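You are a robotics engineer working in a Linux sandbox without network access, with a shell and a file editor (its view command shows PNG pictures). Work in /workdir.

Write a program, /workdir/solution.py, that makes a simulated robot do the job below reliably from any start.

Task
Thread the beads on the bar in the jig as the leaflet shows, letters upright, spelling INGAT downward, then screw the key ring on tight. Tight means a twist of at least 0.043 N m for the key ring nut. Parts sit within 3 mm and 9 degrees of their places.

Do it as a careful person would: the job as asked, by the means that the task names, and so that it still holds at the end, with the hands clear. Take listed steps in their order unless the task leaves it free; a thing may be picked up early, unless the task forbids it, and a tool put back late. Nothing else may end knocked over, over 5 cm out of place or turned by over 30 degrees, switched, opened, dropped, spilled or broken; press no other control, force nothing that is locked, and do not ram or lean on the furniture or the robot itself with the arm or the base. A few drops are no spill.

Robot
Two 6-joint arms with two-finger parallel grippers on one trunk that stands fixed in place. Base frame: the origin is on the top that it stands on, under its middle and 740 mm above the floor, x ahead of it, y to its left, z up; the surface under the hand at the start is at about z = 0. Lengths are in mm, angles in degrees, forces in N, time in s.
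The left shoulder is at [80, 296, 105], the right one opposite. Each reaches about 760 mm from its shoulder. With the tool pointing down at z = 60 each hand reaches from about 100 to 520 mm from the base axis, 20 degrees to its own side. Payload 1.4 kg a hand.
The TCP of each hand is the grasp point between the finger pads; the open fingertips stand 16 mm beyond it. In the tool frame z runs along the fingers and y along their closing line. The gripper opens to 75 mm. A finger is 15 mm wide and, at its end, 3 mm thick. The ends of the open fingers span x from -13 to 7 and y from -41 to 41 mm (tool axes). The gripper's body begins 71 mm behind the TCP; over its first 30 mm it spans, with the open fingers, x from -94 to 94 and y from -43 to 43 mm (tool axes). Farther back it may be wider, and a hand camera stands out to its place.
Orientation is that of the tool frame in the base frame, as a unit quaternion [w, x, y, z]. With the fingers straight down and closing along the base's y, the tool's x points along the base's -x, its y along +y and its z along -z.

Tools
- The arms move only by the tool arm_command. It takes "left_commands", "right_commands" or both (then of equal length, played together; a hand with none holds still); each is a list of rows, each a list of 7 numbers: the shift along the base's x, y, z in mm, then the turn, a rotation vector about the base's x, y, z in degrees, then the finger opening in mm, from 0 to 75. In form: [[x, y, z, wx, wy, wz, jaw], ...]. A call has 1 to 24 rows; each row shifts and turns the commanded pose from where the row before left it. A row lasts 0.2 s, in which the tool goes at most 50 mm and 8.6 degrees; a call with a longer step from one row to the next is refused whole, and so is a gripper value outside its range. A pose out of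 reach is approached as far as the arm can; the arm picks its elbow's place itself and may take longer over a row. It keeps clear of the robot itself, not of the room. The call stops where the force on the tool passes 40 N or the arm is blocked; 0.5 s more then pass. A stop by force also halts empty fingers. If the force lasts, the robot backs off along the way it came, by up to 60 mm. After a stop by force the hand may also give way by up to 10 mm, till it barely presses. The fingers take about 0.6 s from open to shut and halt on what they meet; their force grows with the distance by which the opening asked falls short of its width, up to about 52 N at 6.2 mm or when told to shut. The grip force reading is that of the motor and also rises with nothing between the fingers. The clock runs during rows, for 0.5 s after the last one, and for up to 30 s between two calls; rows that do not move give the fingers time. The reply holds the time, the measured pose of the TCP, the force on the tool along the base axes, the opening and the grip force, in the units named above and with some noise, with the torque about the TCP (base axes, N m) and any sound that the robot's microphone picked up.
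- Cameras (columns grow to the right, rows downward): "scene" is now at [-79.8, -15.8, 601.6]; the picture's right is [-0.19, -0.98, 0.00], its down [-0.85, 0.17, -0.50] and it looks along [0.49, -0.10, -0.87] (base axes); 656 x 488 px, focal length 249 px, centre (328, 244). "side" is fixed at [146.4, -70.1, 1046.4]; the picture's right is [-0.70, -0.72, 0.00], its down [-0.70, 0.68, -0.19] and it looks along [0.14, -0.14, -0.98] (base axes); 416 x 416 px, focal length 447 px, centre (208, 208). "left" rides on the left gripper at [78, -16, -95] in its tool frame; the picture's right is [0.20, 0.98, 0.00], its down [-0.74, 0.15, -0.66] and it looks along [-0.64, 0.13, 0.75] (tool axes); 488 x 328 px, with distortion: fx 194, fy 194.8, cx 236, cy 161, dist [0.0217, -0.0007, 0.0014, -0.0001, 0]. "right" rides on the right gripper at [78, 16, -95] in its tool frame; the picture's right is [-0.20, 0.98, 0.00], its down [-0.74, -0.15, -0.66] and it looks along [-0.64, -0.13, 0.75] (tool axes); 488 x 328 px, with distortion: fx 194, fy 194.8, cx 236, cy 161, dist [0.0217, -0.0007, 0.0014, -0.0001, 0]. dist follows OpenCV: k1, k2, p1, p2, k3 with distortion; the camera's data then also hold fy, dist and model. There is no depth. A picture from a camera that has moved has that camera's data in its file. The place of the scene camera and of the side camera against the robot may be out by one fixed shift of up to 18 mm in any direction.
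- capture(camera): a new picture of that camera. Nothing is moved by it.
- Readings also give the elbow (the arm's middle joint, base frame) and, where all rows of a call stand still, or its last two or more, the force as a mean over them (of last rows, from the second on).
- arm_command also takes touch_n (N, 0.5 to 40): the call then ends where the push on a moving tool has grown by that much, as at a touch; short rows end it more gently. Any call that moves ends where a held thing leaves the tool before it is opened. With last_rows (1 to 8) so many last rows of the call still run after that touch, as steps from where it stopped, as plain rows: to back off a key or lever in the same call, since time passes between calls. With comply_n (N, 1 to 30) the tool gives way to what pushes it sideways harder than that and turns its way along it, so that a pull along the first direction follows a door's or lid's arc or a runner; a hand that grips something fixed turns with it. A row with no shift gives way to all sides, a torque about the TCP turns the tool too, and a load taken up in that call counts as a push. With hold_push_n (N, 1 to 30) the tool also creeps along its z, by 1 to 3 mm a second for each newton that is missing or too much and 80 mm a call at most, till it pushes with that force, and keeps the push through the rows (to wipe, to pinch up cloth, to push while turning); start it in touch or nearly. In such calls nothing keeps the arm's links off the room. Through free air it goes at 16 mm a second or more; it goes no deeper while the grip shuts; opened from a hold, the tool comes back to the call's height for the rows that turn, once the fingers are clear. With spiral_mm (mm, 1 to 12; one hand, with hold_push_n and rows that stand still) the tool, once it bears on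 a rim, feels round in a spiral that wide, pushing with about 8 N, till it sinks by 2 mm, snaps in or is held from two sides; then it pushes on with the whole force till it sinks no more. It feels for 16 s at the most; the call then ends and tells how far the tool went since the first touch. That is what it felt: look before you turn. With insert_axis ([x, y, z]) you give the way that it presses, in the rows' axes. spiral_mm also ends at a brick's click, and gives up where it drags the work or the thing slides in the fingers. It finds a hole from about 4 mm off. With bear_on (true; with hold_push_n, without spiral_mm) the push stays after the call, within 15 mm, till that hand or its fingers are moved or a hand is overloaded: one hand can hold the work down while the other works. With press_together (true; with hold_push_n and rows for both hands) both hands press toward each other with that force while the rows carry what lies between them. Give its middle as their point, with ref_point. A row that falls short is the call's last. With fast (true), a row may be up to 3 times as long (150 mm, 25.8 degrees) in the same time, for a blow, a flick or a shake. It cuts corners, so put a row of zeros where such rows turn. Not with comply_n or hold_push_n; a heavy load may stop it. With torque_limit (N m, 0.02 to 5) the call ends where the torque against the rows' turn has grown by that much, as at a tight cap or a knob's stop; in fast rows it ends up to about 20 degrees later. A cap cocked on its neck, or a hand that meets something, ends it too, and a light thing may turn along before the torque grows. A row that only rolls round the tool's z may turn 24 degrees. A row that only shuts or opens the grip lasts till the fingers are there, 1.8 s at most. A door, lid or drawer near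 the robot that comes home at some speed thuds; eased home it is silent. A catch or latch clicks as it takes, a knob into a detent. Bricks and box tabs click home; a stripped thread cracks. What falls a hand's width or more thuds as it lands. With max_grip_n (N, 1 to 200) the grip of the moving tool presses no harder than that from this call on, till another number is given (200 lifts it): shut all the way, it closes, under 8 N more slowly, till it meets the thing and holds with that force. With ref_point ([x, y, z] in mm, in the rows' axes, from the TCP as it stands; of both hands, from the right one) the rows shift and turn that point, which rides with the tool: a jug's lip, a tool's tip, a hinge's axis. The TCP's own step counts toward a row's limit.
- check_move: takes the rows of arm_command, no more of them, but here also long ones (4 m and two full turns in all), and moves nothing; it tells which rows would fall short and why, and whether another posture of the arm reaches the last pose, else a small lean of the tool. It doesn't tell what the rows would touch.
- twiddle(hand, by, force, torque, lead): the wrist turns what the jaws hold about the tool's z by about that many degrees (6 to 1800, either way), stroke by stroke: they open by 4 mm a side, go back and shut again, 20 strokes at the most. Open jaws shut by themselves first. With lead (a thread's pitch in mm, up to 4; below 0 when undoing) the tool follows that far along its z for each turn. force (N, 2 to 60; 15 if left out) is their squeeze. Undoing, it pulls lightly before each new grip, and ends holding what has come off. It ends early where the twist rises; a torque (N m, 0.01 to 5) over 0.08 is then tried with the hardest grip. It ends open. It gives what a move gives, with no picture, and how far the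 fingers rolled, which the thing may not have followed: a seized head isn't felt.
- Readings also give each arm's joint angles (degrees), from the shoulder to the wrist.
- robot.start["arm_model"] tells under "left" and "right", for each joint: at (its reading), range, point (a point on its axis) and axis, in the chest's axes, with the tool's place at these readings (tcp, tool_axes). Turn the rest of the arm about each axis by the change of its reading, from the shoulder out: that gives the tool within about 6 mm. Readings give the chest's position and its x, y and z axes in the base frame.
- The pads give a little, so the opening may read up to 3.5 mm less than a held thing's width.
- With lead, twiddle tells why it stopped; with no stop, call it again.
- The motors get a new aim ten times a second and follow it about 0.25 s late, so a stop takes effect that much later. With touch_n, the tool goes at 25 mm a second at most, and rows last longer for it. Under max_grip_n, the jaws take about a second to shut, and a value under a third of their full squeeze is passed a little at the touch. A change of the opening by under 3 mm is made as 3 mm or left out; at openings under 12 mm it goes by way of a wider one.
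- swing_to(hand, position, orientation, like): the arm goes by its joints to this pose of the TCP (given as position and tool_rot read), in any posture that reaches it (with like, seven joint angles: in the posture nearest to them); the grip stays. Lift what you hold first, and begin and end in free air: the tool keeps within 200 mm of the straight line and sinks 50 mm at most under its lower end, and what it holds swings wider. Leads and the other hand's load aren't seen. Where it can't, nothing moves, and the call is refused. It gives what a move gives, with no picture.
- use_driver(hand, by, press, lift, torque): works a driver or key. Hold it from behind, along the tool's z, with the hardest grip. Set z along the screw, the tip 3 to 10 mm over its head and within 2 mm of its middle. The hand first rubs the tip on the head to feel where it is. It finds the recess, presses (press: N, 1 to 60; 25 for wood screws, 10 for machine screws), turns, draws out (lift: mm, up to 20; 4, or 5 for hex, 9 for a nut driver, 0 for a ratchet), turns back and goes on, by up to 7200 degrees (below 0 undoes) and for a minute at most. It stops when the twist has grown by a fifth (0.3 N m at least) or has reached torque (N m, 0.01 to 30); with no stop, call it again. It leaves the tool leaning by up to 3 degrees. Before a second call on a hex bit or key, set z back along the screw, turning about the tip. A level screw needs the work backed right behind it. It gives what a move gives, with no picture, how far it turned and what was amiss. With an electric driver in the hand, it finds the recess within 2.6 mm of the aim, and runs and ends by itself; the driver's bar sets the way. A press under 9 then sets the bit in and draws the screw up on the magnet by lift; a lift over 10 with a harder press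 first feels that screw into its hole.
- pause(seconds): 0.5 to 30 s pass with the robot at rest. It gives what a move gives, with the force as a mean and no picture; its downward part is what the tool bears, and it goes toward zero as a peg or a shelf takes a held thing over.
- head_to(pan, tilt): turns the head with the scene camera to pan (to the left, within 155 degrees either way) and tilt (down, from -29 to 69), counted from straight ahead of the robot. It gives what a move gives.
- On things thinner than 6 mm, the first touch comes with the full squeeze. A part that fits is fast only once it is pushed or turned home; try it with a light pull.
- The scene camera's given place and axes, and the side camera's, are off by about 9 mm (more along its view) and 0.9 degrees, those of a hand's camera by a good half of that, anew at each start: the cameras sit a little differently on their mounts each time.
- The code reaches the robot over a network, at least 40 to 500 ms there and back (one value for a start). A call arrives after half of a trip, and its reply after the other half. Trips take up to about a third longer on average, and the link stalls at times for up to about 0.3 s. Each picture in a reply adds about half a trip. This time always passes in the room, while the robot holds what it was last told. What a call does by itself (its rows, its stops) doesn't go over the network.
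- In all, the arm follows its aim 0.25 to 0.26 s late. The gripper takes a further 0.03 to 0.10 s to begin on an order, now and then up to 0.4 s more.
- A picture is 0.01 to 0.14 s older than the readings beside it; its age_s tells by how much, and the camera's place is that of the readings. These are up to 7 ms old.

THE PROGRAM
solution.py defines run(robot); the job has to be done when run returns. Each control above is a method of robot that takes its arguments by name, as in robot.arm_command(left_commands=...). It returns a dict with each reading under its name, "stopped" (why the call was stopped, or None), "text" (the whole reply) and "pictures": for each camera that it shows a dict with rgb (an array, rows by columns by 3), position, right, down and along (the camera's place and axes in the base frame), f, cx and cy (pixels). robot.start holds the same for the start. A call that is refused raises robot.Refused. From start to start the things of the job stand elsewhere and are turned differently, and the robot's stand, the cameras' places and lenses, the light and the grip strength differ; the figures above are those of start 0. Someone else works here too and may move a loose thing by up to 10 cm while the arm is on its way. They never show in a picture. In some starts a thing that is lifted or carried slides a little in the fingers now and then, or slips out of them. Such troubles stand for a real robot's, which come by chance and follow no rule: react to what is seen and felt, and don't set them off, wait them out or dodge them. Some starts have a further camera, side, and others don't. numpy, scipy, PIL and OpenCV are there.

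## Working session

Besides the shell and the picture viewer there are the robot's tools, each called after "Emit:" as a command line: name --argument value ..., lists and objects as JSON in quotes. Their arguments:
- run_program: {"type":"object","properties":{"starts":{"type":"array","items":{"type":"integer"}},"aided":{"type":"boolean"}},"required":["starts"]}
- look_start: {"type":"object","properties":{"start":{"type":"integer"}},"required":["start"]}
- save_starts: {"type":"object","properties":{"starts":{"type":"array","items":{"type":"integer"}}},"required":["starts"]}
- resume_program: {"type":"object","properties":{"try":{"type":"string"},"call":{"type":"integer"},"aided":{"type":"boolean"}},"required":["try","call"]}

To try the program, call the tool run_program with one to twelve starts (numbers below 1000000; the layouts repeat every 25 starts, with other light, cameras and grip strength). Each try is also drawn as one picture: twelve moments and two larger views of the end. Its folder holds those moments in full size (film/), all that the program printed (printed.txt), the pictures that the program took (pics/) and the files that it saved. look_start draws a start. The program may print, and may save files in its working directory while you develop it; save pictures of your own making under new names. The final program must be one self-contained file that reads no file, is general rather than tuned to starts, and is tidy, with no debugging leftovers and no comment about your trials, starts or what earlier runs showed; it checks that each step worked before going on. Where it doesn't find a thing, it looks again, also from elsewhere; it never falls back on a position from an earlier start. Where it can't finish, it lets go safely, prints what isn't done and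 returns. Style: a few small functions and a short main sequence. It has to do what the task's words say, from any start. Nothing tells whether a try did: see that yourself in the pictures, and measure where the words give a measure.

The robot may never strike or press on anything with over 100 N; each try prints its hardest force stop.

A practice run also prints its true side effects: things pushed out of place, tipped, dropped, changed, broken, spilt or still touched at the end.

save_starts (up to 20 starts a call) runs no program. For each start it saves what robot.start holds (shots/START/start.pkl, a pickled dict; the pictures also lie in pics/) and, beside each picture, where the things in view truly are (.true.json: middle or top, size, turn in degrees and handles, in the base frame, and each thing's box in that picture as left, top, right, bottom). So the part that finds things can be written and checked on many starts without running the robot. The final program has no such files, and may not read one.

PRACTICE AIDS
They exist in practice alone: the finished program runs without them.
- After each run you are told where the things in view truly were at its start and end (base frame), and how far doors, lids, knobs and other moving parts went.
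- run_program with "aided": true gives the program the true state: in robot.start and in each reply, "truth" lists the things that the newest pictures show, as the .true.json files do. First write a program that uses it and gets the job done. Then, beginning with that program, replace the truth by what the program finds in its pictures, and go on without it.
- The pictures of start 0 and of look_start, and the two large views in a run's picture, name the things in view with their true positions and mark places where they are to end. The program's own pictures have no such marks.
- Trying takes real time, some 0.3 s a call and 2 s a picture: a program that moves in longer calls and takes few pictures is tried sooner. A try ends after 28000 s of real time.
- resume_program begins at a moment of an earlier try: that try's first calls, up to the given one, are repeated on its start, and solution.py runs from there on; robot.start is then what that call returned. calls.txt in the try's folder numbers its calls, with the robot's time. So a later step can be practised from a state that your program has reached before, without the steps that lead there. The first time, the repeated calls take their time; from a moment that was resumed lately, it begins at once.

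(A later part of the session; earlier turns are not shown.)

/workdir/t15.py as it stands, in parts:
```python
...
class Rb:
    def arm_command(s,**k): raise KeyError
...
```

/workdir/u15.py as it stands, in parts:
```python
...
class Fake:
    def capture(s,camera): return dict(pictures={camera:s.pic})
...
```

Emit:
run_program --starts '[601,602,605,606,607,610]'

```text
start 601: the program ran to its end; ended at 1173 s after 454 calls; force stops 0; side effects: none; picture: runs/069_start601/film.png
truly, at the start (base frame, mm): red flower bead middle [195.0, 40.0, 15.0], turned 168.0 degrees; purple letter bead middle [359.0, 19.0, 15.0], turned 51.0 degrees; blue letter bead middle [108.0, -47.0, 15.0], turned 106.0 degrees; green letter bead middle [336.0, 88.0, 15.0], turned 99.0 degrees; yellow letter bead middle [367.0, 152.0, 15.0], turned -144.0 degrees; pink letter bead middle [547.0, 149.0, 15.0], turned -63.0 degrees; white round bead middle [227.0, 163.0, 8.0], turned 75.0 degrees; key ring nut middle [306.0, 200.0, 15.0], turned -169.0 degrees; orange letter bead middle [407.0, 88.0, 15.0], turned -138.0 degrees; teal letter bead middle [223.0, -88.0, 15.0], turned -145.0 degrees; charm bar middle [290.0, 71.0, 76.0], turned -135.0 degrees; bead board middle [304.0, 57.0, 15.0], turned -135.0 degrees; bead charm leaflet middle [552.0, -88.0, 133.0], turned -131.0 degrees
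truly, at the end (base frame, mm): red flower bead middle [290.0, 70.0, 42.0], turned 167.0 degrees; purple letter bead middle [290.0, 71.0, 56.0], turned 135.0 degrees; blue letter bead middle [290.0, 71.0, 70.0], turned 136.0 degrees; green letter bead middle [290.0, 71.0, 84.0], turned 42.0 degrees; yellow letter bead middle [290.0, 71.0, 98.0], turned -138.0 degrees; pink letter bead middle [290.0, 71.0, 112.0], turned -46.0 degrees; white round bead middle [290.0, 71.0, 126.0], turned 75.0 degrees; key ring nut middle [290.0, 71.0, 154.0], turned 135.0 degrees; teal letter bead middle [223.0, -88.0, 15.0], turned -145.0 degrees; charm bar middle [290.0, 71.0, 76.0], turned -138.0 degrees; bead board middle [304.0, 57.0, 15.0], turned -135.0 degrees; orange letter bead middle [407.0, 88.0, 15.0], turned -138.0 degrees
The beads are on the bar and the key ring is tight.

start 602: the program ran to its end; ended at 1385 s after 527 calls; force stops 0; side effects: none; picture: runs/069_start602/film.png
truly, at the start (base frame, mm): red flower bead middle [518.0, -192.0, 15.0], turned 28.0 degrees; purple letter bead middle [147.0, 10.0, 7.0], turned 127.0 degrees; blue letter bead middle [507.0, -466.0, 7.0], turned -138.0 degrees; green letter bead middle [420.0, -161.0, 15.0], turned 30.0 degrees; yellow letter bead middle [182.0, -49.0, 15.0], turned -58.0 degrees; pink letter bead middle [256.0, -181.0, 15.0], turned 137.0 degrees; white round bead middle [427.0, -385.0, 15.0], turned 114.0 degrees; key ring nut middle [392.0, -292.0, 15.0], turned 166.0 degrees; charm bar middle [354.0, -205.0, 76.0], turned -45.0 degrees; teal letter bead middle [513.0, -272.0, 15.0], turned -55.0 degrees; bead board middle [368.0, -191.0, 15.0], turned -45.0 degrees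; orange letter bead middle [336.0, -88.0, 15.0], turned -48.0 degrees; bead charm leaflet middle [565.0, -32.0, 133.0], turned -45.0 degrees
truly, at the end (base frame, mm): purple letter bead middle [354.0, -205.0, 56.0], turned -49.0 degrees; blue letter bead middle [354.0, -206.0, 70.0], turned -49.0 degrees; green letter bead middle [354.0, -205.0, 84.0], turned 135.0 degrees; yellow letter bead middle [354.0, -205.0, 98.0], turned -46.0 degrees; pink letter bead middle [354.0, -205.0, 112.0], turned 136.0 degrees; white round bead middle [354.0, -206.0, 126.0], turned 132.0 degrees; key ring nut middle [354.0, -205.0, 154.0], turned -166.0 degrees; bead board middle [368.0, -191.0, 15.0], turned -45.0 degrees; teal letter bead middle [513.0, -272.0, 15.0], turned -55.0 degrees; orange letter bead middle [336.0, -88.0, 15.0], turned -48.0 degrees
The beads are on the bar and the key ring is tight.

start 605: the program ran to its end; ended at 1719 s after 620 calls; force stops 0; side effects: none; picture: runs/069_start605/film.png
truly, at the start (base frame, mm): red flower bead middle [491.0, -293.0, 15.0], turned 129.0 degrees; purple letter bead middle [474.0, -112.0, 15.0], turned -35.0 degrees; blue letter bead middle [690.0, -291.0, 9.0], turned -135.0 degrees; green letter bead middle [408.0, -101.0, 15.0], turned 29.0 degrees; yellow letter bead middle [337.0, -10.0, 15.0], turned 98.0 degrees; pink letter bead middle [194.0, -93.0, 15.0], turned -166.0 degrees; white round bead middle [220.0, -21.0, 15.0], turned 141.0 degrees; key ring nut middle [397.0, -278.0, 15.0], turned -170.0 degrees; charm bar middle [389.0, -170.0, 76.0], turned -45.0 degrees; bead board middle [403.0, -156.0, 15.0], turned -45.0 degrees; teal letter bead middle [548.0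, -237.0, 15.0], turned -55.0 degrees; orange letter bead middle [371.0, -53.0, 15.0], turned -48.0 degrees; bead charm leaflet middle [605.0, 1.0, 133.0], turned -51.0 degrees
truly, at the end (base frame, mm): red flower bead middle [389.0, -170.0, 42.0], turned 132.0 degrees; purple letter bead middle [388.0, -170.0, 56.0], turned 45.0 degrees; blue letter bead middle [389.0, -170.0, 70.0], turned -136.0 degrees; green letter bead middle [389.0, -170.0, 84.0], turned -45.0 degrees; yellow letter bead middle [389.0, -170.0, 98.0], turned -134.0 degrees; pink letter bead middle [389.0, -170.0, 112.0], turned -134.0 degrees; white round bead middle [389.0, -170.0, 126.0], turned 122.0 degrees; key ring nut middle [389.0, -170.0, 154.0], turned 16.0 degrees; charm bar middle [389.0, -170.0, 76.0], turned -47.0 degrees; bead board middle [403.0, -156.0, 15.0], turned -45.0 degrees
Trying again: the right arm was stopped: stopped in row 20 (right hand): the held thing left the tool; the commanded pose is now the measured one.
Trying again: the right arm was stopped: stopped in row 11 (right hand): the held thing left the tool; the commanded pose is now the measured one.
Trying again: the right arm was stopped: stopped in row 14 (right hand): the held thing left the tool; the commanded pose is now the measured one.
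Trying again: the yellow bead did not come up.
The beads are on the bar and the key ring is tight.

start 606: the program ran to its end; ended at 1383 s after 569 calls; force stops 0; side effects: none; picture: runs/069_start606/film.png
truly, at the start (base frame, mm): red flower bead middle [518.0, -394.0, 15.0], turned -44.0 degrees; purple letter bead middle [182.0, 33.0, 7.0], turned 173.0 degrees; blue letter bead middle [536.0, -351.0, 15.0], turned -101.0 degrees; green letter bead middle [336.0, -56.0, 11.0], turned -87.0 degrees; yellow letter bead middle [247.0, -20.0, 15.0], turned 106.0 degrees; pink letter bead middle [177.0, -252.0, 7.0], turned -118.0 degrees; white round bead middle [349.0, -355.0, 15.0], turned 132.0 degrees; key ring nut middle [222.0, -227.0, 15.0], turned 1.0 degrees; charm bar middle [318.0, -240.0, 76.0], turned -45.0 degrees; teal letter bead middle [477.0, -308.0, 15.0], turned -55.0 degrees; bead board middle [332.0, -226.0, 15.0], turned -45.0 degrees; orange letter bead middle [301.0, -124.0, 15.0], turned -48.0 degrees; bead charm leaflet middle [480.0, 3.0, 133.0], turned -46.0 degrees
truly, at the end (base frame, mm): red flower bead middle [318.0, -241.0, 42.0], turned -49.0 degrees; purple letter bead middle [318.0, -241.0, 56.0], turned 130.0 degrees; blue letter bead middle [318.0, -241.0, 70.0], turned -48.0 degrees; green letter bead middle [318.0, -241.0, 84.0], turned -49.0 degrees; yellow letter bead middle [318.0, -241.0, 98.0], turned 130.0 degrees; pink letter bead middle [318.0, -241.0, 112.0], turned -140.0 degrees; white round bead middle [318.0, -240.0, 126.0], turned 123.0 degrees; key ring nut middle [318.0, -241.0, 154.0], turned 25.0 degrees; charm bar middle [318.0, -241.0, 76.0], turned -47.0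 degrees; bead board middle [332.0, -227.0, 15.0], turned -45.0 degrees; orange letter bead middle [301.0, -124.0, 15.0], turned -48.0 degrees; teal letter bead middle [477.0, -308.0, 15.0], turned -55.0 degrees; bead charm leaflet middle [480.0, 3.0, 133.0], turned -46.0 degrees
Trying again: the right arm was stopped: stopped in row 6 (right hand): the held thing left the tool; the commanded pose is now the measured one.
Trying again: the fingers do not get around the purple bead.
The beads are on the bar and the key ring is tight.

start 607: the program ran to its end; ended at 1137 s after 483 calls; force stops 0; side effects: none; picture: runs/069_start607/film.png
truly, at the start (base frame, mm): red flower bead middle [582.0, -252.0, 15.0], turned -18.0 degrees; purple letter bead middle [482.0, -233.0, 15.0], turned -116.0 degrees; blue letter bead middle [442.0, -421.0, 15.0], turned 74.0 degrees; green letter bead middle [215.0, 34.0, 15.0], turned 130.0 degrees; yellow letter bead middle [546.0, -226.0, 15.0], turned 53.0 degrees; pink letter bead middle [358.0, -117.0, 15.0], turned 123.0 degrees; white round bead middle [297.0, -112.0, 15.0], turned 173.0 degrees; key ring nut middle [586.0, -347.0, 15.0], turned -85.0 degrees; charm bar middle [354.0, -205.0, 76.0], turned -45.0 degrees; bead board middle [368.0, -191.0, 15.0], turned -45.0 degrees; teal letter bead middle [513.0, -272.0, 15.0], turned -55.0 degrees; orange letter bead middle [336.0, -88.0, 15.0], turned -48.0 degrees; bead charm leaflet middle [545.0, 19.0, 133.0], turned -45.0 degrees
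truly, at the end (base frame, mm): red flower bead middle [354.0, -205.0, 42.0], turned -43.0 degrees; purple letter bead middle [354.0, -205.0, 56.0], turned -136.0 degrees; blue letter bead middle [353.0, -205.0, 70.0], turned 46.0 degrees; green letter bead middle [354.0, -205.0, 84.0], turned 136.0 degrees; yellow letter bead middle [354.0, -205.0, 98.0], turned 46.0 degrees; pink letter bead middle [354.0, -205.0, 112.0], turned -136.0 degrees; white round bead middle [354.0, -205.0, 126.0], turned 177.0 degrees; key ring nut middle [354.0, -205.0, 154.0], turned -163.0 degrees; charm bar middle [354.0, -205.0, 76.0], turned -48.0 degrees; bead board middle [368.0, -191.0, 15.0], turned -45.0 degrees; teal letter bead middle [513.0, -272.0, 15.0], turned -55.0 degrees; orange letter bead middle [336.0, -88.0, 15.0], turned -48.0 degrees; bead charm leaflet middle [545.0, 19.0, 133.0], turned -45.0 degrees
The beads are on the bar and the key ring is tight.

start 610: the program ran to its end; ended at 1100 s after 421 calls; force stops 0; side effects: none; picture: runs/069_start610/film.png
truly, at the start (base frame, mm): red flower bead middle [378.0, -112.0, 15.0], turned 99.0 degrees; purple letter bead middle [210.0, -18.0, 15.0], turned 92.0 degrees; blue letter bead middle [380.0, -320.0, 15.0], turned 122.0 degrees; green letter bead middle [341.0, -45.0, 15.0], turned -169.0 degrees; yellow letter bead middle [337.0, -103.0, 15.0], turned -157.0 degrees; pink letter bead middle [101.0, -12.0, 15.0], turned -141.0 degrees; white round bead middle [206.0, -124.0, 15.0], turned -169.0 degrees; key ring nut middle [314.0, -264.0, 15.0], turned -64.0 degrees; teal letter bead middle [477.0, -237.0, 15.0], turned -55.0 degrees; charm bar middle [318.0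, -170.0, 76.0], turned -45.0 degrees; bead board middle [332.0, -156.0, 15.0], turned -45.0 degrees; orange letter bead middle [301.0, -53.0, 15.0], turned -48.0 degrees; bead charm leaflet middle [543.0, -21.0, 133.0], turned -47.0 degrees
truly, at the end (base frame, mm): red flower bead middle [318.0, -169.0, 42.0], turned 138.0 degrees; purple letter bead middle [318.0, -170.0, 56.0], turned 135.0 degrees; blue letter bead middle [318.0, -170.0, 70.0], turned 136.0 degrees; green letter bead middle [318.0, -170.0, 84.0], turned -135.0 degrees; yellow letter bead middle [318.0, -170.0, 98.0], turned -136.0 degrees; pink letter bead middle [318.0, -169.0, 112.0], turned -136.0 degrees; white round bead middle [318.0, -169.0, 126.0], turned -157.0 degrees; key ring nut middle [318.0, -170.0, 154.0], turned -164.0 degrees; charm bar middle [318.0, -170.0, 76.0], turned -48.0 degrees; bead board middle [332.0, -156.0, 15.0], turned -45.0 degrees; orange letter bead middle [301.0, -53.0, 15.0], turned -48.0 degrees; teal letter bead middle [477.0, -237.0, 15.0], turned -55.0 degrees
The beads are on the bar and the key ring is tight.
```

```bash
cd /workdir; export OMP_NUM_THREADS=1; cat src/85_screw*; tail -60 runs/069_start606/calls.txt | cut -c1-160; python3 stack.py 068_start618:304,57,-135 069_start601:304,57,-135 069_start602:368,-191,-45 069_start605:403,-156,-45 069_start606:332,-227,-45 069_start607:368,-191,-45 069_start610:332,-156,-45; cp tmp/m.png tmp/m1.png;  python3 gview.py 068_start618:304,57,-135 069_start601:304,57,-135 069_start602:368,-191,-45 069_start605:403,-156,-45 069_start606:332,-227,-45 069_start607:368,-191,-45 069_start610:332,-156,-45; python3 -c "
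import cv2,numpy as np
a=cv2.imread('tmp/m1.png');b=cv2.imread('tmp/m.png');w=max(a.shape[1],b.shape[1])
cv2.imwrite('tmp/m.png',np.vstack([np.pad(x,((0,0),(0,w-x.shape[1]),(0,0))) for x in (a,b[:208])]))"
```

```text
# ---------------------------------------------------------------- screwing

THREAD_PITCH, NUT_JAW, NUT_GRIP, TIGHT = 0.7, 38, 40, 0.13
NUT_ON_TIP, NUT_HOME = BAR_TOP + 3, BAR_TOP - 1


def around_nut(arm, angles, height, pitch=6):
    return facing(arm.heading(BAR) + angles, pitch + 0 * angles, [*BAR, height])


def angle_of(arm, frame):
    """How far the tool or the nut is turned at the bar, from the arm's own direction."""
    return (np.degrees(np.arctan2(-frame[0, 1], frame[1, 1])) - arm.heading(BAR) + 180) % 360 - 180


def turn_hand(arm, angle, height, **options):
    """Turns the hand about the bar. The first row turns too, since a torque limit goes by its direction."""
    arm.send(arm.joints(around_nut(arm, span(angle_of(arm, arm.tool()), angle, 6.5)[1:], height)), **options)


def regrip(bench, arm, angle, height):
    """Grips the nut anew at an angle; tells whether it is between the fingers."""
    arm.grip(NUT_JAW)
    turn_hand(arm, angle, height + 0.5)
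    bench.look(arm)
    arm.settle(around_nut(arm, angle, height) @ pose(at=HOLD), ON_BAR, pose(at=HOLD), tries=6)
    return arm.grip(0, NUT_GRIP) > 10


def tighten(bench, arm, ring):
    """Turns the nut clockwise till it resists, and does so again in a new grip. False if it is missing.

    Each grip follows the ring's angle, since the ring has to stay flat between the fingers.
    Before the nut is all the way down, it has to resist more often to count as tight.
    """
    height, resisted = NUT_ON_TIP, 0
    for _ in range(30):
        start, end = (ring + 22, ring - 18) if resisted else (min((ring + 70) % 180 - 70, 100), -85)
        if not regrip(bench, arm, start, height):
            return False
        turn_hand(arm, end, height, torque_limit=TIGHT)
        resists = "torque" in (arm.stopped or "") or arm.twist > 2 * TIGHT
        ring, resisted = angle_of(arm, arm.tool()), (resisted + 1) * resists
        if resisted > (1 if height < NUT_HOME + 1 else 4):
            return True
        height = max(height - THREAD_PITCH * (start - ring) / 360, NUT_HOME)
    raise Trouble("the key ring does not get tight")


def screw_on(bench, arm, nut):
    """Takes the hand to the nut on the bar's tip, tightens it and draws back; tells whether it was there."""
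    nut.pose[:3, 3] = *BAR, NUT_ON_TIP
    above, arm.jaw = around_nut(arm, 0.0, NUT_ON_TIP + 45, 28), NUT_JAW
    bench.travel(arm, arm.joints(above))
    arm.glide(around_nut(arm, 0.0, NUT_ON_TIP))
    try:
        return tighten(bench, arm, angle_of(arm, nut.pose))
    finally:
        arm.grip(NUT_JAW)
        turn_hand(arm, 0, NUT_ON_TIP)
        arm.glide(above)


510 1235.4 s arm_command
511 1235.5 s capture
512 1237.3 s arm_command
513 1239.1 s arm_command
514 1244.6 s arm_command
515 1247.4 s arm_command
516 1248.6 s arm_command
517 1254.0 s arm_command
518 1257.1 s arm_command
519 1257.2 s capture
520 1258.9 s arm_command
521 1260.8 s arm_command
522 1266.2 s arm_command
523 1269.0 s arm_command
524 1270.2 s arm_command
525 1275.6 s arm_command
526 1278.4 s arm_command
527 1278.6 s capture
528 1280.3 s arm_command
529 1281.9 s arm_command
530 1283.5 s arm_command
531 1288.9 s arm_command
532 1292.0 s arm_command
533 1293.2 s arm_command
534 1298.6 s arm_command
535 1301.6 s arm_command
536 1301.7 s capture
537 1303.5 s arm_command
538 1305.3 s arm_command
539 1310.8 s arm_command
540 1313.6 s arm_command
541 1314.8 s arm_command
542 1320.2 s arm_command
543 1323.3 s arm_command
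544 1323.4 s capture
545 1325.1 s arm_command
546 1326.9 s arm_command
547 1332.3 s arm_command
548 1335.2 s arm_command
549 1336.4 s arm_command
550 1341.8 s arm_command
551 1344.9 s arm_command
552 1345.0 s capture
553 1346.8 s arm_command
554 1348.4 s arm_command
555 1354.9 s arm_command
556 1356.2 s arm_command
557 1358.8 s arm_command
558 1358.9 s capture
559 1360.6 s arm_command
560 1362.2 s arm_command
561 1363.9 s arm_command
562 1365.5 s arm_command
563 1367.1 s arm_command
564 1368.9 s arm_command
565 1371.5 s arm_command
566 1372.7 s arm_command
567 1374.7 s arm_command
568 1377.5 s arm_command
569 1382.6 s arm_command
```

View /workdir/tmp/m.png

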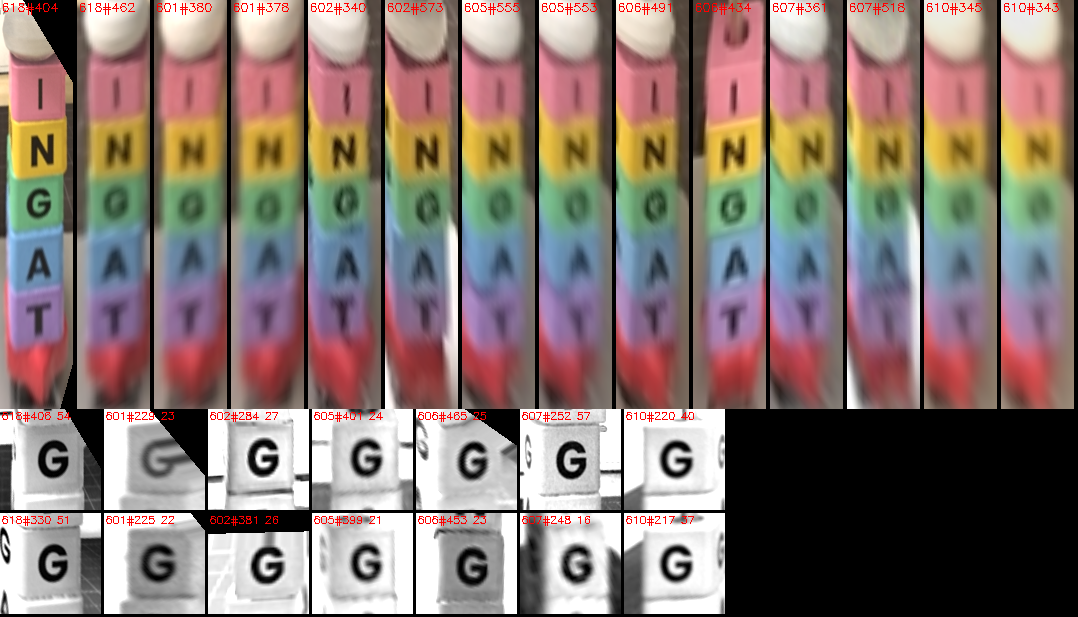

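```bash
cd /workdir; cat src/30_arm*; ls runs/069_start606/pics | tail -12; cat > solution.py <<'EOF'
def run(robot):
    print(robot.start["text"])
    r = robot.capture(camera="scene")
    print([t for t in r["truth"] if "nut" in str(t) or "bar" in str(t)])
EOF
```

```text
# ---------------------------------------------------------------- arms

ARM_FOOT = np.array([38.0, 102, 68])
FINGERTIPS = np.array([[5.7, -39.05, 16], [5.7, 39.05, 16]])
FINGER = np.array([[-6, 0, 17], [7, 0, 17], [7, 4, 17], [-6, 4, 17],
                   [-60, 0, -62], [14, 0, -62], [14, 34, -62], [-60, 34, -62.0]])
RAIL = lattice([-60, 16], [-75, 75], [-60, -85])
MIRROR = np.array([[1, 1, 1, 1], [1, -1, 1, 1]])
FINGER_BALLS = np.array([[3.5, 1, 12.5, 3.5], [-3, 1, 12.5, 3.5], [2, 2, 2, 6], [-10, 2, 2, 6],
                         [1, 4, -13, 9], [-16, 4, -13, 9], [-1, 7, -33, 13], [-27, 7, -33, 13],
                         [-2, 17, -60, 18], [-30, 17, -58, 21], [-56, 16, -62, 18], [-80, 16, -68, 16]])
HAND_BALLS = np.array([[-24, 25, -82, 23], [-24, -25, -82, 23], [-66, 25, -86, 25], [-66, -25, -86, 25],
                       [-44, 0, -118, 33], [-44, 0, -166, 40], [0, 6, -116, 12], [25, 9, -115, 12],
                       [50, 12, -114, 12], [85, 16, -108, 21], [-4, 0, -78, 20.0]])
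LINK_SHARES = np.vstack([np.linspace(*np.eye(4)[i:i + 2], 6)[1:] for i in (0, 1)] + [[0, 0, 0.5, 0.5]])
USUAL_ERRORS = np.array([[0, 0, 0, 0, 0, 0], [0, 0, 0, 0, 0, 0], [0, 0.6, -0.6, 0.9, -0.6, 0], [0] * 6])
ROW_UNITS = np.repeat([0.1, 0.01], 3)
ERROR_SIZES = np.array([[20, 20, 10, 1, 1, 1], [0.5, 1, 1, 4, 1, 2], [0.5] * 6, [4, 4, 10, 0.5, 0.5, 0.5]])


class Arm:
    """One arm: its calibration, its camera, and moves that make up for the joints' friction."""

    def __init__(self, robot, side, board):
        self.robot, self.side = robot, side
        self.foot = pose(at=(60, 300 if side == "left" else -300, 0))
        self.stand = inv(board) @ self.foot
        self.command, self.doubt = None, 0
        self.read(robot.start)
        self.jaw, self.extra = 75.0, np.zeros((2, 6))
        self.eye = View(robot.start["pictures"][side])
        self.mount = inv(self.foot @ tool_of(self.q)) @ self.eye.pose
        self.errors, self.rest, self.fixes = USUAL_ERRORS, np.zeros(6), []
        self.brightest, self.tips, self.balance = self.eye.grey, None, 0
        self.load, self.held = None, None

    def read(self, reply):
        rot = Rotation.from_quat(np.roll(reply[self.side + "_tool_rot"], -1)).as_matrix()
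        tool = inv(self.foot) @ pose(rot, reply[self.side + "_position"])
        self.q = joints_of(tool)
        self.opening, self.twist = reply[self.side + "_opening"], reply[self.side + "_torque"][2]
        self.stopped = reply.get("stopped") or "out of reach" in reply.get("text", "") and "out of reach"
        if self.stopped or self.command is None:
            self.command, self.doubt = tool, float(bool(self.stopped))

    def model(self, q, errors):
        """The true poses of the tool, and the camera's in the tool's frame."""
        stand, offset, sag, mount = errors
        return (moved(self.stand, stand) @ tool_of(q + offset + sag * loads(q)),
                self.mount @ moved(np.eye(4), mount))

    def tool(self, q=None):
        return moved(self.model(self.q if q is None else q, self.errors)[0], self.rest)

    def camera(self, tools):
        return tools @ self.mount @ moved(np.eye(4), self.errors[3])

    def joints(self, tools):
        """The joint angles that bring the tool truly to poses."""
        stand, offset, sag, _ = self.errors
        q = joints_of(inv(moved(self.stand, stand)) @ moved(tools, -self.rest))
        return q - offset - sag * loads(q - offset)

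    def leeway(self, q):
        """Degrees to the arm's limits. These hold for the joints as they read, and as they truly stand."""
        _, offset, sag, _ = self.errors
        true = shifted(tool_of(q + offset + sag * loads(q)), (tool_of(HOME) - tool_of(HOME + offset))[:3, 3])
        return np.minimum(to_stops(q), to_stops(joints_of(true)) + 3.5)

    def heading(self, places):
        """The direction from the arm's foot to places, in degrees."""
        way = np.asarray(places)[..., :2] - self.stand[:2, 3]
        return np.degrees(np.arctan2(way[..., 1], way[..., 0]))

    def margin(self):
        """The room to keep around the arm, which is less once it is calibrated."""
        return 18 if len(self.fixes) > 2 else 45

    def calibrate(self):
        """Fits the errors of stand, joints and camera mount to the fixed pictures."""
        q, cameras, weights = map(np.array, zip(*self.fixes[:15], *self.fixes[15:][-45:]))

        def misses(flat):
            tools, mount = self.model(q, flat.reshape(4, 6))
            tips = []
            if self.tips is not None:
                self.eye.pose = mount
                tips = (self.eye.pixels(FINGERTIPS) - self.tips).ravel()
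            return np.r_[(weights @ change(tools @ mount, cameras)[..., None]).ravel(),
                         np.repeat(tips, 8), (flat - USUAL_ERRORS.ravel()) / ERROR_SIZES.ravel()]

        self.errors = least_squares(misses, self.errors.ravel(), loss="soft_l1", f_scale=2,
                                    x_scale=ERROR_SIZES.ravel(), ftol=1e-3).x.reshape(4, 6)

    def look(self):
        """A picture by the hand's camera, in its true pose if the grid shows."""
        view = View(self.robot.capture(camera=self.side)["pictures"][self.side])
        view.pose = self.camera(np.eye(4))
        view.hide(RAIL)
        for sign in (1, -1):
            view.hide((FINGER + Y * self.opening / 2) * [1, sign, 1])
        if self.opening > 74:
            self.brightest = np.maximum(self.brightest, view.grey)
        view.pose = self.camera(self.tool())
        try:
            weight = fix_on_grid(view, max(2.0, 15 / (1 + len(self.fixes))))
        except Trouble:
            view.fixed = False
            return view
        if len(self.fixes) < 15 or abs(self.q - self.fixes[-1][0]).max() > 8:
            self.fixes.append((self.q, view.pose, weight))
            self.calibrate()
        tool, mount = self.model(self.q, self.errors)
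        self.rest, view.fixed = change(tool, view.pose @ inv(mount)), True
        return view

    def play(self, aims, step=30.0, **options):
        """Commands the tool through joint angles, by so many mm a row; tells whether it got through."""
        rows, last = [], joints_of(self.command)
        for aim in np.clip(aims, LOW_STOP + 0.5, HIGH_STOP - 0.5):
            rough = np.diff(tool_of(np.linspace(last, aim, 9))[:, :3, 3], axis=0)
            count = max(norm(rough, axis=1).max() * 8 / step, abs(aim - last).sum() / 8.4)
            for frame in tool_of(np.linspace(last, aim, int(count) + 2)[1:]):
                row = np.round(change(self.command, frame) / ROW_UNITS) * ROW_UNITS
                self.command = moved(self.command, row)
                rows.append(row.tolist() + [self.jaw])
            last = aim
        for first in range(0, len(rows), 24):
            self.read(self.robot.arm_command(**{self.side + "_commands": rows[first:first + 24]}, **options))
            if self.stopped:
                return False
        return True

    def send(self, path, step=30.0, **options):
        """Goes through joint angles. The aims lead by what friction takes, and relax at the end."""
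        aims, here, ways = [], self.q, np.zeros(6)
        for q in path:
            ways, here = np.where(abs(q - here) > 0.02, np.sign(q - here), ways), q
            aims.append(q + ways * (friction(q) + np.where(ways > 0, *self.extra)))
        if not self.play(aims + [aims[-1]] * 3 + [here], step, **options):
            return False
        short = np.clip(ways * (here - self.q), -0.5, 0.5)
        self.extra = np.clip(self.extra + 0.7 * short * [ways > 0, ways < 0], -0.5, 0.7)
        return True

    def land(self, q):
        """After a mishap the commanded pose is in doubt; landings in free air tell where it lies."""
        if self.leeway(q) > 0:
            self.command = moved(self.command, self.doubt * change(tool_of(q), tool_of(self.q)))
            self.doubt /= 1 + self.doubt

    def settle(self, target, allowed, frame=np.eye(4), tries=12):
        """Brings a frame that rides on the tool to a pose; gives the miss as a multiple of the allowed.

        Every joint that moves lands a little at random, so each try moves as few as will do.
        """
        for _ in range(tries):
            here = self.tool() @ frame
            miss = change(here, target) / allowed
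            if norm(miss) < 1:
                break
            effect = change(here, self.tool(self.q + np.eye(6)) @ frame) / allowed
            choices = lattice(*[[0, 1]] * 6)[1:]
            effects = choices[..., None] * effect
            steps = np.linalg.solve(effects @ effects.swapaxes(1, 2) + 0.02 * np.eye(6),
                                    (effects @ miss)[..., None])[..., 0]
            scatter = 0.09 * norm(effect, axis=1)
            cost = norm(steps @ effect - miss, axis=1) ** 2 + choices @ scatter ** 2
            if not self.send([self.q + steps[cost.argmin()]], step=12):
                break
        return norm(change(self.tool() @ frame, target) / allowed)

    def glide(self, target, speed=8.0, **options):
        """Takes the tool in a straight line to a pose, by so many mm a row."""
        here = self.tool()
        way = change(here, target)
        count = int(max(norm(way[:3]) / speed, norm(way[3:]) / 6)) + 1
        path = self.joints(moved(here, np.outer(np.arange(1, count + 1) / count, way)))
        if self.leeway(path).min() < -12:
            raise Trouble("out of the %s arm's reach" % self.side)
        return self.send(path, **options)

    def grip(self, jaw, force=15.0):
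        """Sets the fingers' opening; gives the one that they reach."""
        self.jaw = float(jaw)
        self.read(self.robot.arm_command(**{self.side + "_commands": [[0.0] * 6 + [self.jaw]] * 2},
                                         max_grip_n=force))
        return self.opening

    def holds(self):
        return self.jaw == 0 and self.opening > 8

    def base(self):
        """The pose of the robot's base frame."""
        return moved(self.stand, self.errors[0]) @ inv(self.foot)

    def hand(self, jaw):
        """Centres and radii of balls that cover the hand; the first eight cover the fingers' ends."""
        fingers = ((FINGER_BALLS + [0, jaw / 2, 0, 0])[:, None] * MIRROR).reshape(-1, 4)
        balls = np.vstack([fingers, HAND_BALLS * MIRROR[int(self.side == "left")]])
        return balls[:, :3], balls[:, 3]

    def balls(self, q, jaw):
        """The same for the whole arm at joint angles."""
        centres, radii = self.hand(jaw)
        bones = apply(moved(self.stand, self.errors[0]), LINK_SHARES @ skeleton(q))
        return np.concatenate([apply(self.tool(q), centres), bones], -2), np.r_[radii, [45] * len(LINK_SHARES)]

    def own_gap(self, q, jaw):
        """The room between the hand and the arm's own foot and upper arm."""
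        centres, radii = self.hand(jaw)
        shoulder, elbow = np.moveaxis(skeleton(q)[..., :2, None, :], -3, 0)
        centres, way = apply(tool_of(q), centres), (elbow - shoulder) / UPPER_ARM
        along = np.clip(((centres - shoulder) * way).sum(-1, keepdims=True), 0, UPPER_ARM)
        gaps = np.minimum(norm(centres - shoulder - along * way, axis=-1) - 48, box_gap(centres, 0, ARM_FOOT))
        return (gaps - radii).min(-1)


573_right.json
573_right.png
582_right.json
582_right.png
591_right.json
591_right.png
599_right.json
599_right.png
608_right.json
608_right.png
614_right.json
614_right.png
```

Emit:
resume_program --try "069_start606" --call 565 --aided true

```text
start 606: the program ran to its end; ended at 1372 s after 1 calls; force stops 0; side effects: charm eye is still touched; picture: runs/070_start606/film.png
truly, at the start (base frame, mm): red flower bead middle [518.0, -394.0, 15.0], turned -44.0 degrees; purple letter bead middle [182.0, 33.0, 7.0], turned 173.0 degrees; blue letter bead middle [536.0, -351.0, 15.0], turned -101.0 degrees; green letter bead middle [336.0, -56.0, 11.0], turned -87.0 degrees; yellow letter bead middle [247.0, -20.0, 15.0], turned 106.0 degrees; pink letter bead middle [177.0, -252.0, 7.0], turned -118.0 degrees; white round bead middle [349.0, -355.0, 15.0], turned 132.0 degrees; key ring nut middle [222.0, -227.0, 15.0], turned 1.0 degrees; charm bar middle [318.0, -240.0, 76.0], turned -45.0 degrees; teal letter bead middle [477.0, -308.0, 15.0], turned -55.0 degrees; bead board middle [332.0, -226.0, 15.0], turned -45.0 degrees; orange letter bead middle [301.0, -124.0, 15.0], turned -48.0 degrees; bead charm leaflet middle [480.0, 3.0, 133.0], turned -46.0 degrees
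truly, at the end (base frame, mm): red flower bead middle [318.0, -241.0, 42.0], turned -50.0 degrees; purple letter bead middle [318.0, -241.0, 56.0], turned 129.0 degrees; blue letter bead middle [318.0, -242.0, 70.0], turned -50.0 degrees; green letter bead middle [318.0, -242.0, 84.0], turned -51.0 degrees; yellow letter bead middle [318.0, -242.0, 98.0], turned 129.0 degrees; pink letter bead middle [318.0, -242.0, 112.0], turned -141.0 degrees; white round bead middle [318.0, -242.0, 126.0], turned 122.0 degrees; key ring nut middle [318.0, -243.0, 154.0], turned 24.0 degrees; charm bar middle [318.0, -242.0, 76.0], turned -48.0 degrees; bead board middle [332.0, -227.0, 15.0], turned -45.0 degrees; orange letter bead middle [301.0, -124.0, 15.0], turned -48.0 degrees; teal letter bead middle [477.0, -308.0, 15.0], turned -55.0 degrees; bead charm leaflet middle [480.0, 3.0, 133.0], turned -46.0 degrees
clock: 1371.5
left_position: [216.4, 242.4, 182.0]
left_tool_rot: [0.129, 0.175, 0.976, -0.021]
left_ft_force: [0.7, -0.3, 0.4]
left_torque: [0.0, -0.01, 0.0]
left_opening: 26.9
left_gripper_force: 0.1
left_joint angles: [20.4, -25.1, 0.0, 110.0, 80.0, 90.2, 0.0]
left_elbow: [-26.1, 332.0, 344.2]
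right_position: [318.1, -241.9, 153.0]
right_tool_rot: [0.053, -0.009, 0.998, 0.012]
right_ft_force: [-0.4, 0.7, -0.2]
right_torque: [-0.01, -0.02, 0.03]
right_opening: 12.6
right_gripper_force: 35.0
right_joint angles: [10.8, 2.2, 0.0, 95.2, 76.2, 89.6, 9.8]
right_elbow: [89.8, -294.0, 368.9]
right joints allow a turn about the tool's z of: [110.0, -130.0]
chest position: [0.1, 0.0, 105.0]
chest axes: [[1.0, 0.0, 0.0], [0.0, 1.0, 0.0], [0.0, 0.0, 1.0]]
head pan, tilt: [-24.4, 47.1]
stopped in row 8 (right hand): the torque grew by the amount asked; the commanded pose is now the measured one
[{'name': 'key ring nut', 'centre': [318.0, -243.0, 154.0], 'size': [24.0, 14.0, 38.0], 'yaw': 24.0, 'tilt': 1, 'foot_top_z': [134.0, 173.0]}, {'name': 'charm bar', 'centre': [318.0, -242.0, 76.0], 'size': [10.0, 10.0, 130.0], 'yaw': -49.0, 'tilt': 1, 'foot_top_z': [11.0, 142.0]}]
```

Emit:
resume_program --try "069_start606" --call 555 --aided true

```text
start 606: the program ran to its end; ended at 1355 s after 1 calls; force stops 0; side effects: charm eye is still touched; picture: runs/071_start606/film.png
truly, at the start (base frame, mm): red flower bead middle [518.0, -394.0, 15.0], turned -44.0 degrees; purple letter bead middle [182.0, 33.0, 7.0], turned 173.0 degrees; blue letter bead middle [536.0, -351.0, 15.0], turned -101.0 degrees; green letter bead middle [336.0, -56.0, 11.0], turned -87.0 degrees; yellow letter bead middle [247.0, -20.0, 15.0], turned 106.0 degrees; pink letter bead middle [177.0, -252.0, 7.0], turned -118.0 degrees; white round bead middle [349.0, -355.0, 15.0], turned 132.0 degrees; key ring nut middle [222.0, -227.0, 15.0], turned 1.0 degrees; charm bar middle [318.0, -240.0, 76.0], turned -45.0 degrees; teal letter bead middle [477.0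, -308.0, 15.0], turned -55.0 degrees; bead board middle [332.0, -226.0, 15.0], turned -45.0 degrees; orange letter bead middle [301.0, -124.0, 15.0], turned -48.0 degrees; bead charm leaflet middle [480.0, 3.0, 133.0], turned -46.0 degrees
truly, at the end (base frame, mm): red flower bead middle [318.0, -241.0, 42.0], turned -49.0 degrees; purple letter bead middle [318.0, -241.0, 56.0], turned 130.0 degrees; blue letter bead middle [318.0, -242.0, 70.0], turned -48.0 degrees; green letter bead middle [318.0, -242.0, 84.0], turned -49.0 degrees; yellow letter bead middle [318.0, -242.0, 98.0], turned 131.0 degrees; pink letter bead middle [318.0, -242.0, 112.0], turned -139.0 degrees; white round bead middle [318.0, -243.0, 126.0], turned 124.0 degrees; key ring nut middle [319.0, -243.0, 154.0], turned 25.0 degrees; charm bar middle [318.0, -242.0, 77.0], turned -48.0 degrees; bead board middle [332.0, -227.0, 15.0], turned -45.0 degrees; orange letter bead middle [301.0, -124.0, 15.0], turned -48.0 degrees; teal letter bead middle [477.0, -308.0, 15.0], turned -55.0 degrees; bead charm leaflet middle [480.0, 3.0, 133.0], turned -46.0 degrees
clock: 1354.9
left_position: [216.4, 242.5, 182.0]
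left_tool_rot: [0.129, 0.175, 0.976, -0.021]
left_ft_force: [0.7, -0.3, 0.4]
left_torque: [0.0, -0.01, 0.0]
left_opening: 26.9
left_gripper_force: 0.1
left_joint angles: [20.4, -25.1, 0.0, 110.0, 80.0, 90.2, 0.0]
left_elbow: [-26.1, 332.0, 344.2]
right_position: [318.4, -241.6, 153.0]
right_tool_rot: [0.051, 0.006, 0.999, 0.011]
right_ft_force: [-0.6, 0.5, -0.2]
right_torque: [0.0, -0.02, 0.02]
right_opening: 12.6
right_gripper_force: 36.2
right_joint angles: [10.7, 2.5, 0.0, 94.9, 76.5, 89.9, 11.5]
right_elbow: [90.8, -294.0, 368.9]
right joints allow a turn about the tool's z of: [110.0, -130.0]
chest position: [0.1, 0.0, 105.0]
chest axes: [[1.0, 0.0, 0.0], [0.0, 1.0, 0.0], [0.0, 0.0, 1.0]]
head pan, tilt: [-24.4, 47.1]
stopped in row 22 (right hand): the torque grew by the amount asked; the commanded pose is now the measured one
[{'name': 'key ring nut', 'centre': [319.0, -243.0, 154.0], 'size': [24.0, 14.0, 38.0], 'yaw': 24.0, 'tilt': 1, 'foot_top_z': [135.0, 174.0]}, {'name': 'charm bar', 'centre': [318.0, -242.0, 77.0], 'size': [10.0, 10.0, 130.0], 'yaw': -48.0, 'tilt': 1, 'foot_top_z': [11.0, 142.0]}]
```

```bash
cd /workdir; cat > solution.py <<'EOF'
def run(robot):
    def state(tag, r):
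        t = {x["name"]: x for x in robot.capture(camera="scene")["truth"]}
        n, b = t.get("key ring nut", {}), t.get("charm bar", {})
        print(tag, "wrist", r["right_joint angles"][6], "tz", r["right_torque"][2], "open", r["right_opening"],
              "nut", n.get("yaw"), n.get("centre"), "bar", b.get("yaw"), r["stopped"])
    def turn(d):
        return robot.arm_command(right_commands=[[0, 0, 0, 0, 0, d, 0]] + [[0] * 7] * 3)
    state(0, turn(0))
    total = 0
    for d in [-1] * 22 + [2] * 22:
        total += d
        state(total, turn(d))
EOF
```

```text
(no output)
```

Emit:
resume_program --try "069_start606" --call 565 --aided true

```text
start 606: the program ran to its end; ended at 1443 s after 90 calls; force stops 0; side effects: charm eye is still touched; picture: runs/072_start606/film.png
truly, at the start (base frame, mm): red flower bead middle [518.0, -394.0, 15.0], turned -44.0 degrees; purple letter bead middle [182.0, 33.0, 7.0], turned 173.0 degrees; blue letter bead middle [536.0, -351.0, 15.0], turned -101.0 degrees; green letter bead middle [336.0, -56.0, 11.0], turned -87.0 degrees; yellow letter bead middle [247.0, -20.0, 15.0], turned 106.0 degrees; pink letter bead middle [177.0, -252.0, 7.0], turned -118.0 degrees; white round bead middle [349.0, -355.0, 15.0], turned 132.0 degrees; key ring nut middle [222.0, -227.0, 15.0], turned 1.0 degrees; charm bar middle [318.0, -240.0, 76.0], turned -45.0 degrees; teal letter bead middle [477.0, -308.0, 15.0], turned -55.0 degrees; bead board middle [332.0, -226.0, 15.0], turned -45.0 degrees; orange letter bead middle [301.0, -124.0, 15.0], turned -48.0 degrees; bead charm leaflet middle [480.0, 3.0, 133.0], turned -46.0 degrees
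truly, at the end (base frame, mm): red flower bead middle [318.0, -242.0, 42.0], turned -46.0 degrees; purple letter bead middle [318.0, -242.0, 56.0], turned 133.0 degrees; blue letter bead middle [318.0, -242.0, 70.0], turned -45.0 degrees; green letter bead middle [319.0, -242.0, 84.0], turned -46.0 degrees; yellow letter bead middle [318.0, -243.0, 98.0], turned 134.0 degrees; pink letter bead middle [319.0, -243.0, 112.0], turned -136.0 degrees; white round bead middle [319.0, -243.0, 126.0], turned 127.0 degrees; key ring nut middle [319.0, -244.0, 154.0], turned 57.0 degrees; bead board middle [332.0, -227.0, 15.0], turned -45.0 degrees; orange letter bead middle [301.0, -124.0, 15.0], turned -48.0 degrees; teal letter bead middle [477.0, -308.0, 15.0], turned -55.0 degrees; bead charm leaflet middle [480.0, 3.0, 133.0], turned -46.0 degrees
z 0.24 open 12.6 nut 21.0 [319.0, -241.0, 154.0] bar None None
-14 wrist 18.8 tz 0.24 open 12.6 nut 21.0 [319.0, -241.0, 154.0] bar None None
-15 wrist 19.7 tz 0.22 open 12.9 nut 21.0 [318.0, -241.0, 154.0] bar None None
-16 wrist 20.3 tz 0.23 open 12.9 nut 21.0 [319.0, -241.0, 154.0] bar None None
-17 wrist 21.4 tz 0.28 open 12.9 nut 20.0 [319.0, -241.0, 154.0] bar None None
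-18 wrist 22.4 tz 0.25 open 12.9 nut 20.0 [319.0, -241.0, 154.0] bar None None
-19 wrist 23.3 tz 0.28 open 12.9 nut 20.0 [319.0, -241.0, 154.0] bar None None
-20 wrist 24.2 tz 0.33 open 12.9 nut 20.0 [319.0, -241.0, 154.0] bar None None
-21 wrist 25.0 tz 0.31 open 12.9 nut 20.0 [319.0, -242.0, 154.0] bar None None
-22 wrist 25.3 tz 0.34 open 12.9 nut 19.0 [319.0, -242.0, 154.0] bar None None
-20 wrist 25.3 tz 0.3 open 12.9 nut 19.0 [319.0, -242.0, 154.0] bar None None
-18 wrist 24.5 tz 0.27 open 12.9 nut 20.0 [319.0, -242.0, 154.0] bar None None
-16 wrist 22.8 tz 0.16 open 12.9 nut 22.0 [319.0, -242.0, 154.0] bar None None
-14 wrist 21.6 tz 0.01 open 12.9 nut 23.0 [319.0, -243.0, 154.0] bar None None
-12 wrist 19.8 tz -0.03 open 12.9 nut 25.0 [319.0, -243.0, 154.0] bar None None
-10 wrist 18.1 tz -0.03 open 12.9 nut 26.0 [319.0, -244.0, 154.0] bar None None
-8 wrist 16.5 tz -0.03 open 12.9 nut 28.0 [319.0, -244.0, 154.0] bar None None
-6 wrist 15.1 tz -0.09 open 12.9 nut 29.0 [319.0, -244.0, 154.0] bar None None
-4 wrist 13.4 tz -0.08 open 12.9 nut 31.0 [319.0, -244.0, 154.0] bar None None
-2 wrist 11.5 tz -0.08 open 12.9 nut 33.0 [319.0, -244.0, 154.0] bar None None
0 wrist 9.8 tz -0.13 open 12.9 nut 35.0 [319.0, -245.0, 154.0] bar None None
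2 wrist 7.7 tz -0.1 open 12.9 nut 37.0 [319.0, -245.0, 154.0] bar None None
4 wrist 6.1 tz -0.07 open 12.9 nut 39.0 [319.0, -245.0, 154.0] bar None None
6 wrist 4.3 tz -0.06 open 12.9 nut 41.0 [319.0, -245.0, 154.0] bar None None
8 wrist 2.1 tz -0.09 open 12.9 nut 43.0 [319.0, -245.0, 154.0] bar None None
10 wrist 0.4 tz -0.08 open 12.9 nut 45.0 [319.0, -245.0, 154.0] bar None None
12 wrist -1.5 tz -0.08 open 12.9 nut 47.0 [319.0, -245.0, 154.0] bar None None
14 wrist -3.3 tz -0.01 open 12.9 nut 49.0 [319.0, -245.0, 154.0] bar None None
16 wrist -5.3 tz -0.01 open 12.9 nut 51.0 [319.0, -245.0, 154.0] bar None None
18 wrist -7.0 tz -0.04 open 12.9 nut 53.0 [319.0, -245.0, 154.0] bar None None
20 wrist -8.9 tz -0.06 open 12.9 nut 55.0 [319.0, -245.0, 154.0] bar None None
22 wrist -10.6 tz 0.0 open 12.9 nut 57.0 [319.0, -244.0, 154.0] bar None None
```

```bash
cd /workdir; head -20 runs/072_start606/printed.txt; grep -l "nut" *.py | head -30; ls dev; grep -n "def friction" -A8 src/10_kin*
```

```text
0 wrist 9.2 tz 0.02 open 12.6 nut 24.0 [318.0, -243.0, 154.0] bar None None
-1 wrist 9.2 tz 0.04 open 12.6 nut 24.0 [318.0, -243.0, 154.0] bar None None
-2 wrist 9.3 tz 0.05 open 12.6 nut 24.0 [318.0, -243.0, 154.0] bar None None
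-3 wrist 10.2 tz 0.08 open 12.6 nut 23.0 [318.0, -242.0, 154.0] bar None None
-4 wrist 10.5 tz 0.13 open 12.6 nut 23.0 [318.0, -242.0, 154.0] bar None None
-5 wrist 11.3 tz 0.15 open 12.6 nut 22.0 [318.0, -242.0, 154.0] bar None None
-6 wrist 12.1 tz 0.21 open 12.6 nut 21.0 [318.0, -242.0, 154.0] bar None None
-7 wrist 12.7 tz 0.2 open 12.6 nut 21.0 [318.0, -242.0, 154.0] bar None None
-8 wrist 13.4 tz 0.22 open 12.6 nut 21.0 [318.0, -241.0, 154.0] bar None None
-9 wrist 14.2 tz 0.3 open 12.6 nut 21.0 [318.0, -241.0, 154.0] bar None None
-10 wrist 15.2 tz 0.27 open 12.6 nut 21.0 [318.0, -241.0, 154.0] bar None None
-11 wrist 15.9 tz 0.29 open 12.6 nut 21.0 [318.0, -241.0, 154.0] bar None None
-12 wrist 17.1 tz 0.25 open 12.6 nut 21.0 [318.0, -241.0, 154.0] bar None None
-13 wrist 17.7 tz 0.24 open 12.6 nut 21.0 [319.0, -241.0, 154.0] bar None None
-14 wrist 18.8 tz 0.24 open 12.6 nut 21.0 [319.0, -241.0, 154.0] bar None None
-15 wrist 19.7 tz 0.22 open 12.9 nut 21.0 [318.0, -241.0, 154.0] bar None None
-16 wrist 20.3 tz 0.23 open 12.9 nut 21.0 [319.0, -241.0, 154.0] bar None None
-17 wrist 21.4 tz 0.28 open 12.9 nut 20.0 [319.0, -241.0, 154.0] bar None None
-18 wrist 22.4 tz 0.25 open 12.9 nut 20.0 [319.0, -241.0, 154.0] bar None None
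-19 wrist 23.3 tz 0.28 open 12.9 nut 20.0 [319.0, -241.0, 154.0] bar None None
ds.py
g12.py
g13.py
g6.py
lib.py
n1.py
n10.py
n2.py
n3.py
n4.py
n5.py
n6.py
n7.py
n8.py
n9.py
p2.py
p4.py
s1.py
solution.py
t13.py
t23.py
t27.py
t28.py
t8.py
t9.py
u17.py
u22.py
u9.py
v9.py
askew.py
base0.py
cheat.py
e10.py
e11.py
e12.py
e13.py
e14.py
e15.py
e2.py
e3.py
e4.py
e5.py
e6.py
e7.py
e8.py
e9.py
full.py
harness.py
mid.py
reach.py
selfcol.py
tq.py
57:def friction(q):
58-    """By how many degrees each joint trails its aim."""
59-    return np.array([0.52, 0.2 + 1.7 * abs(loads(q)[1]), 0.95, 0.85, 0.95, 0.78])
60-
61-
```

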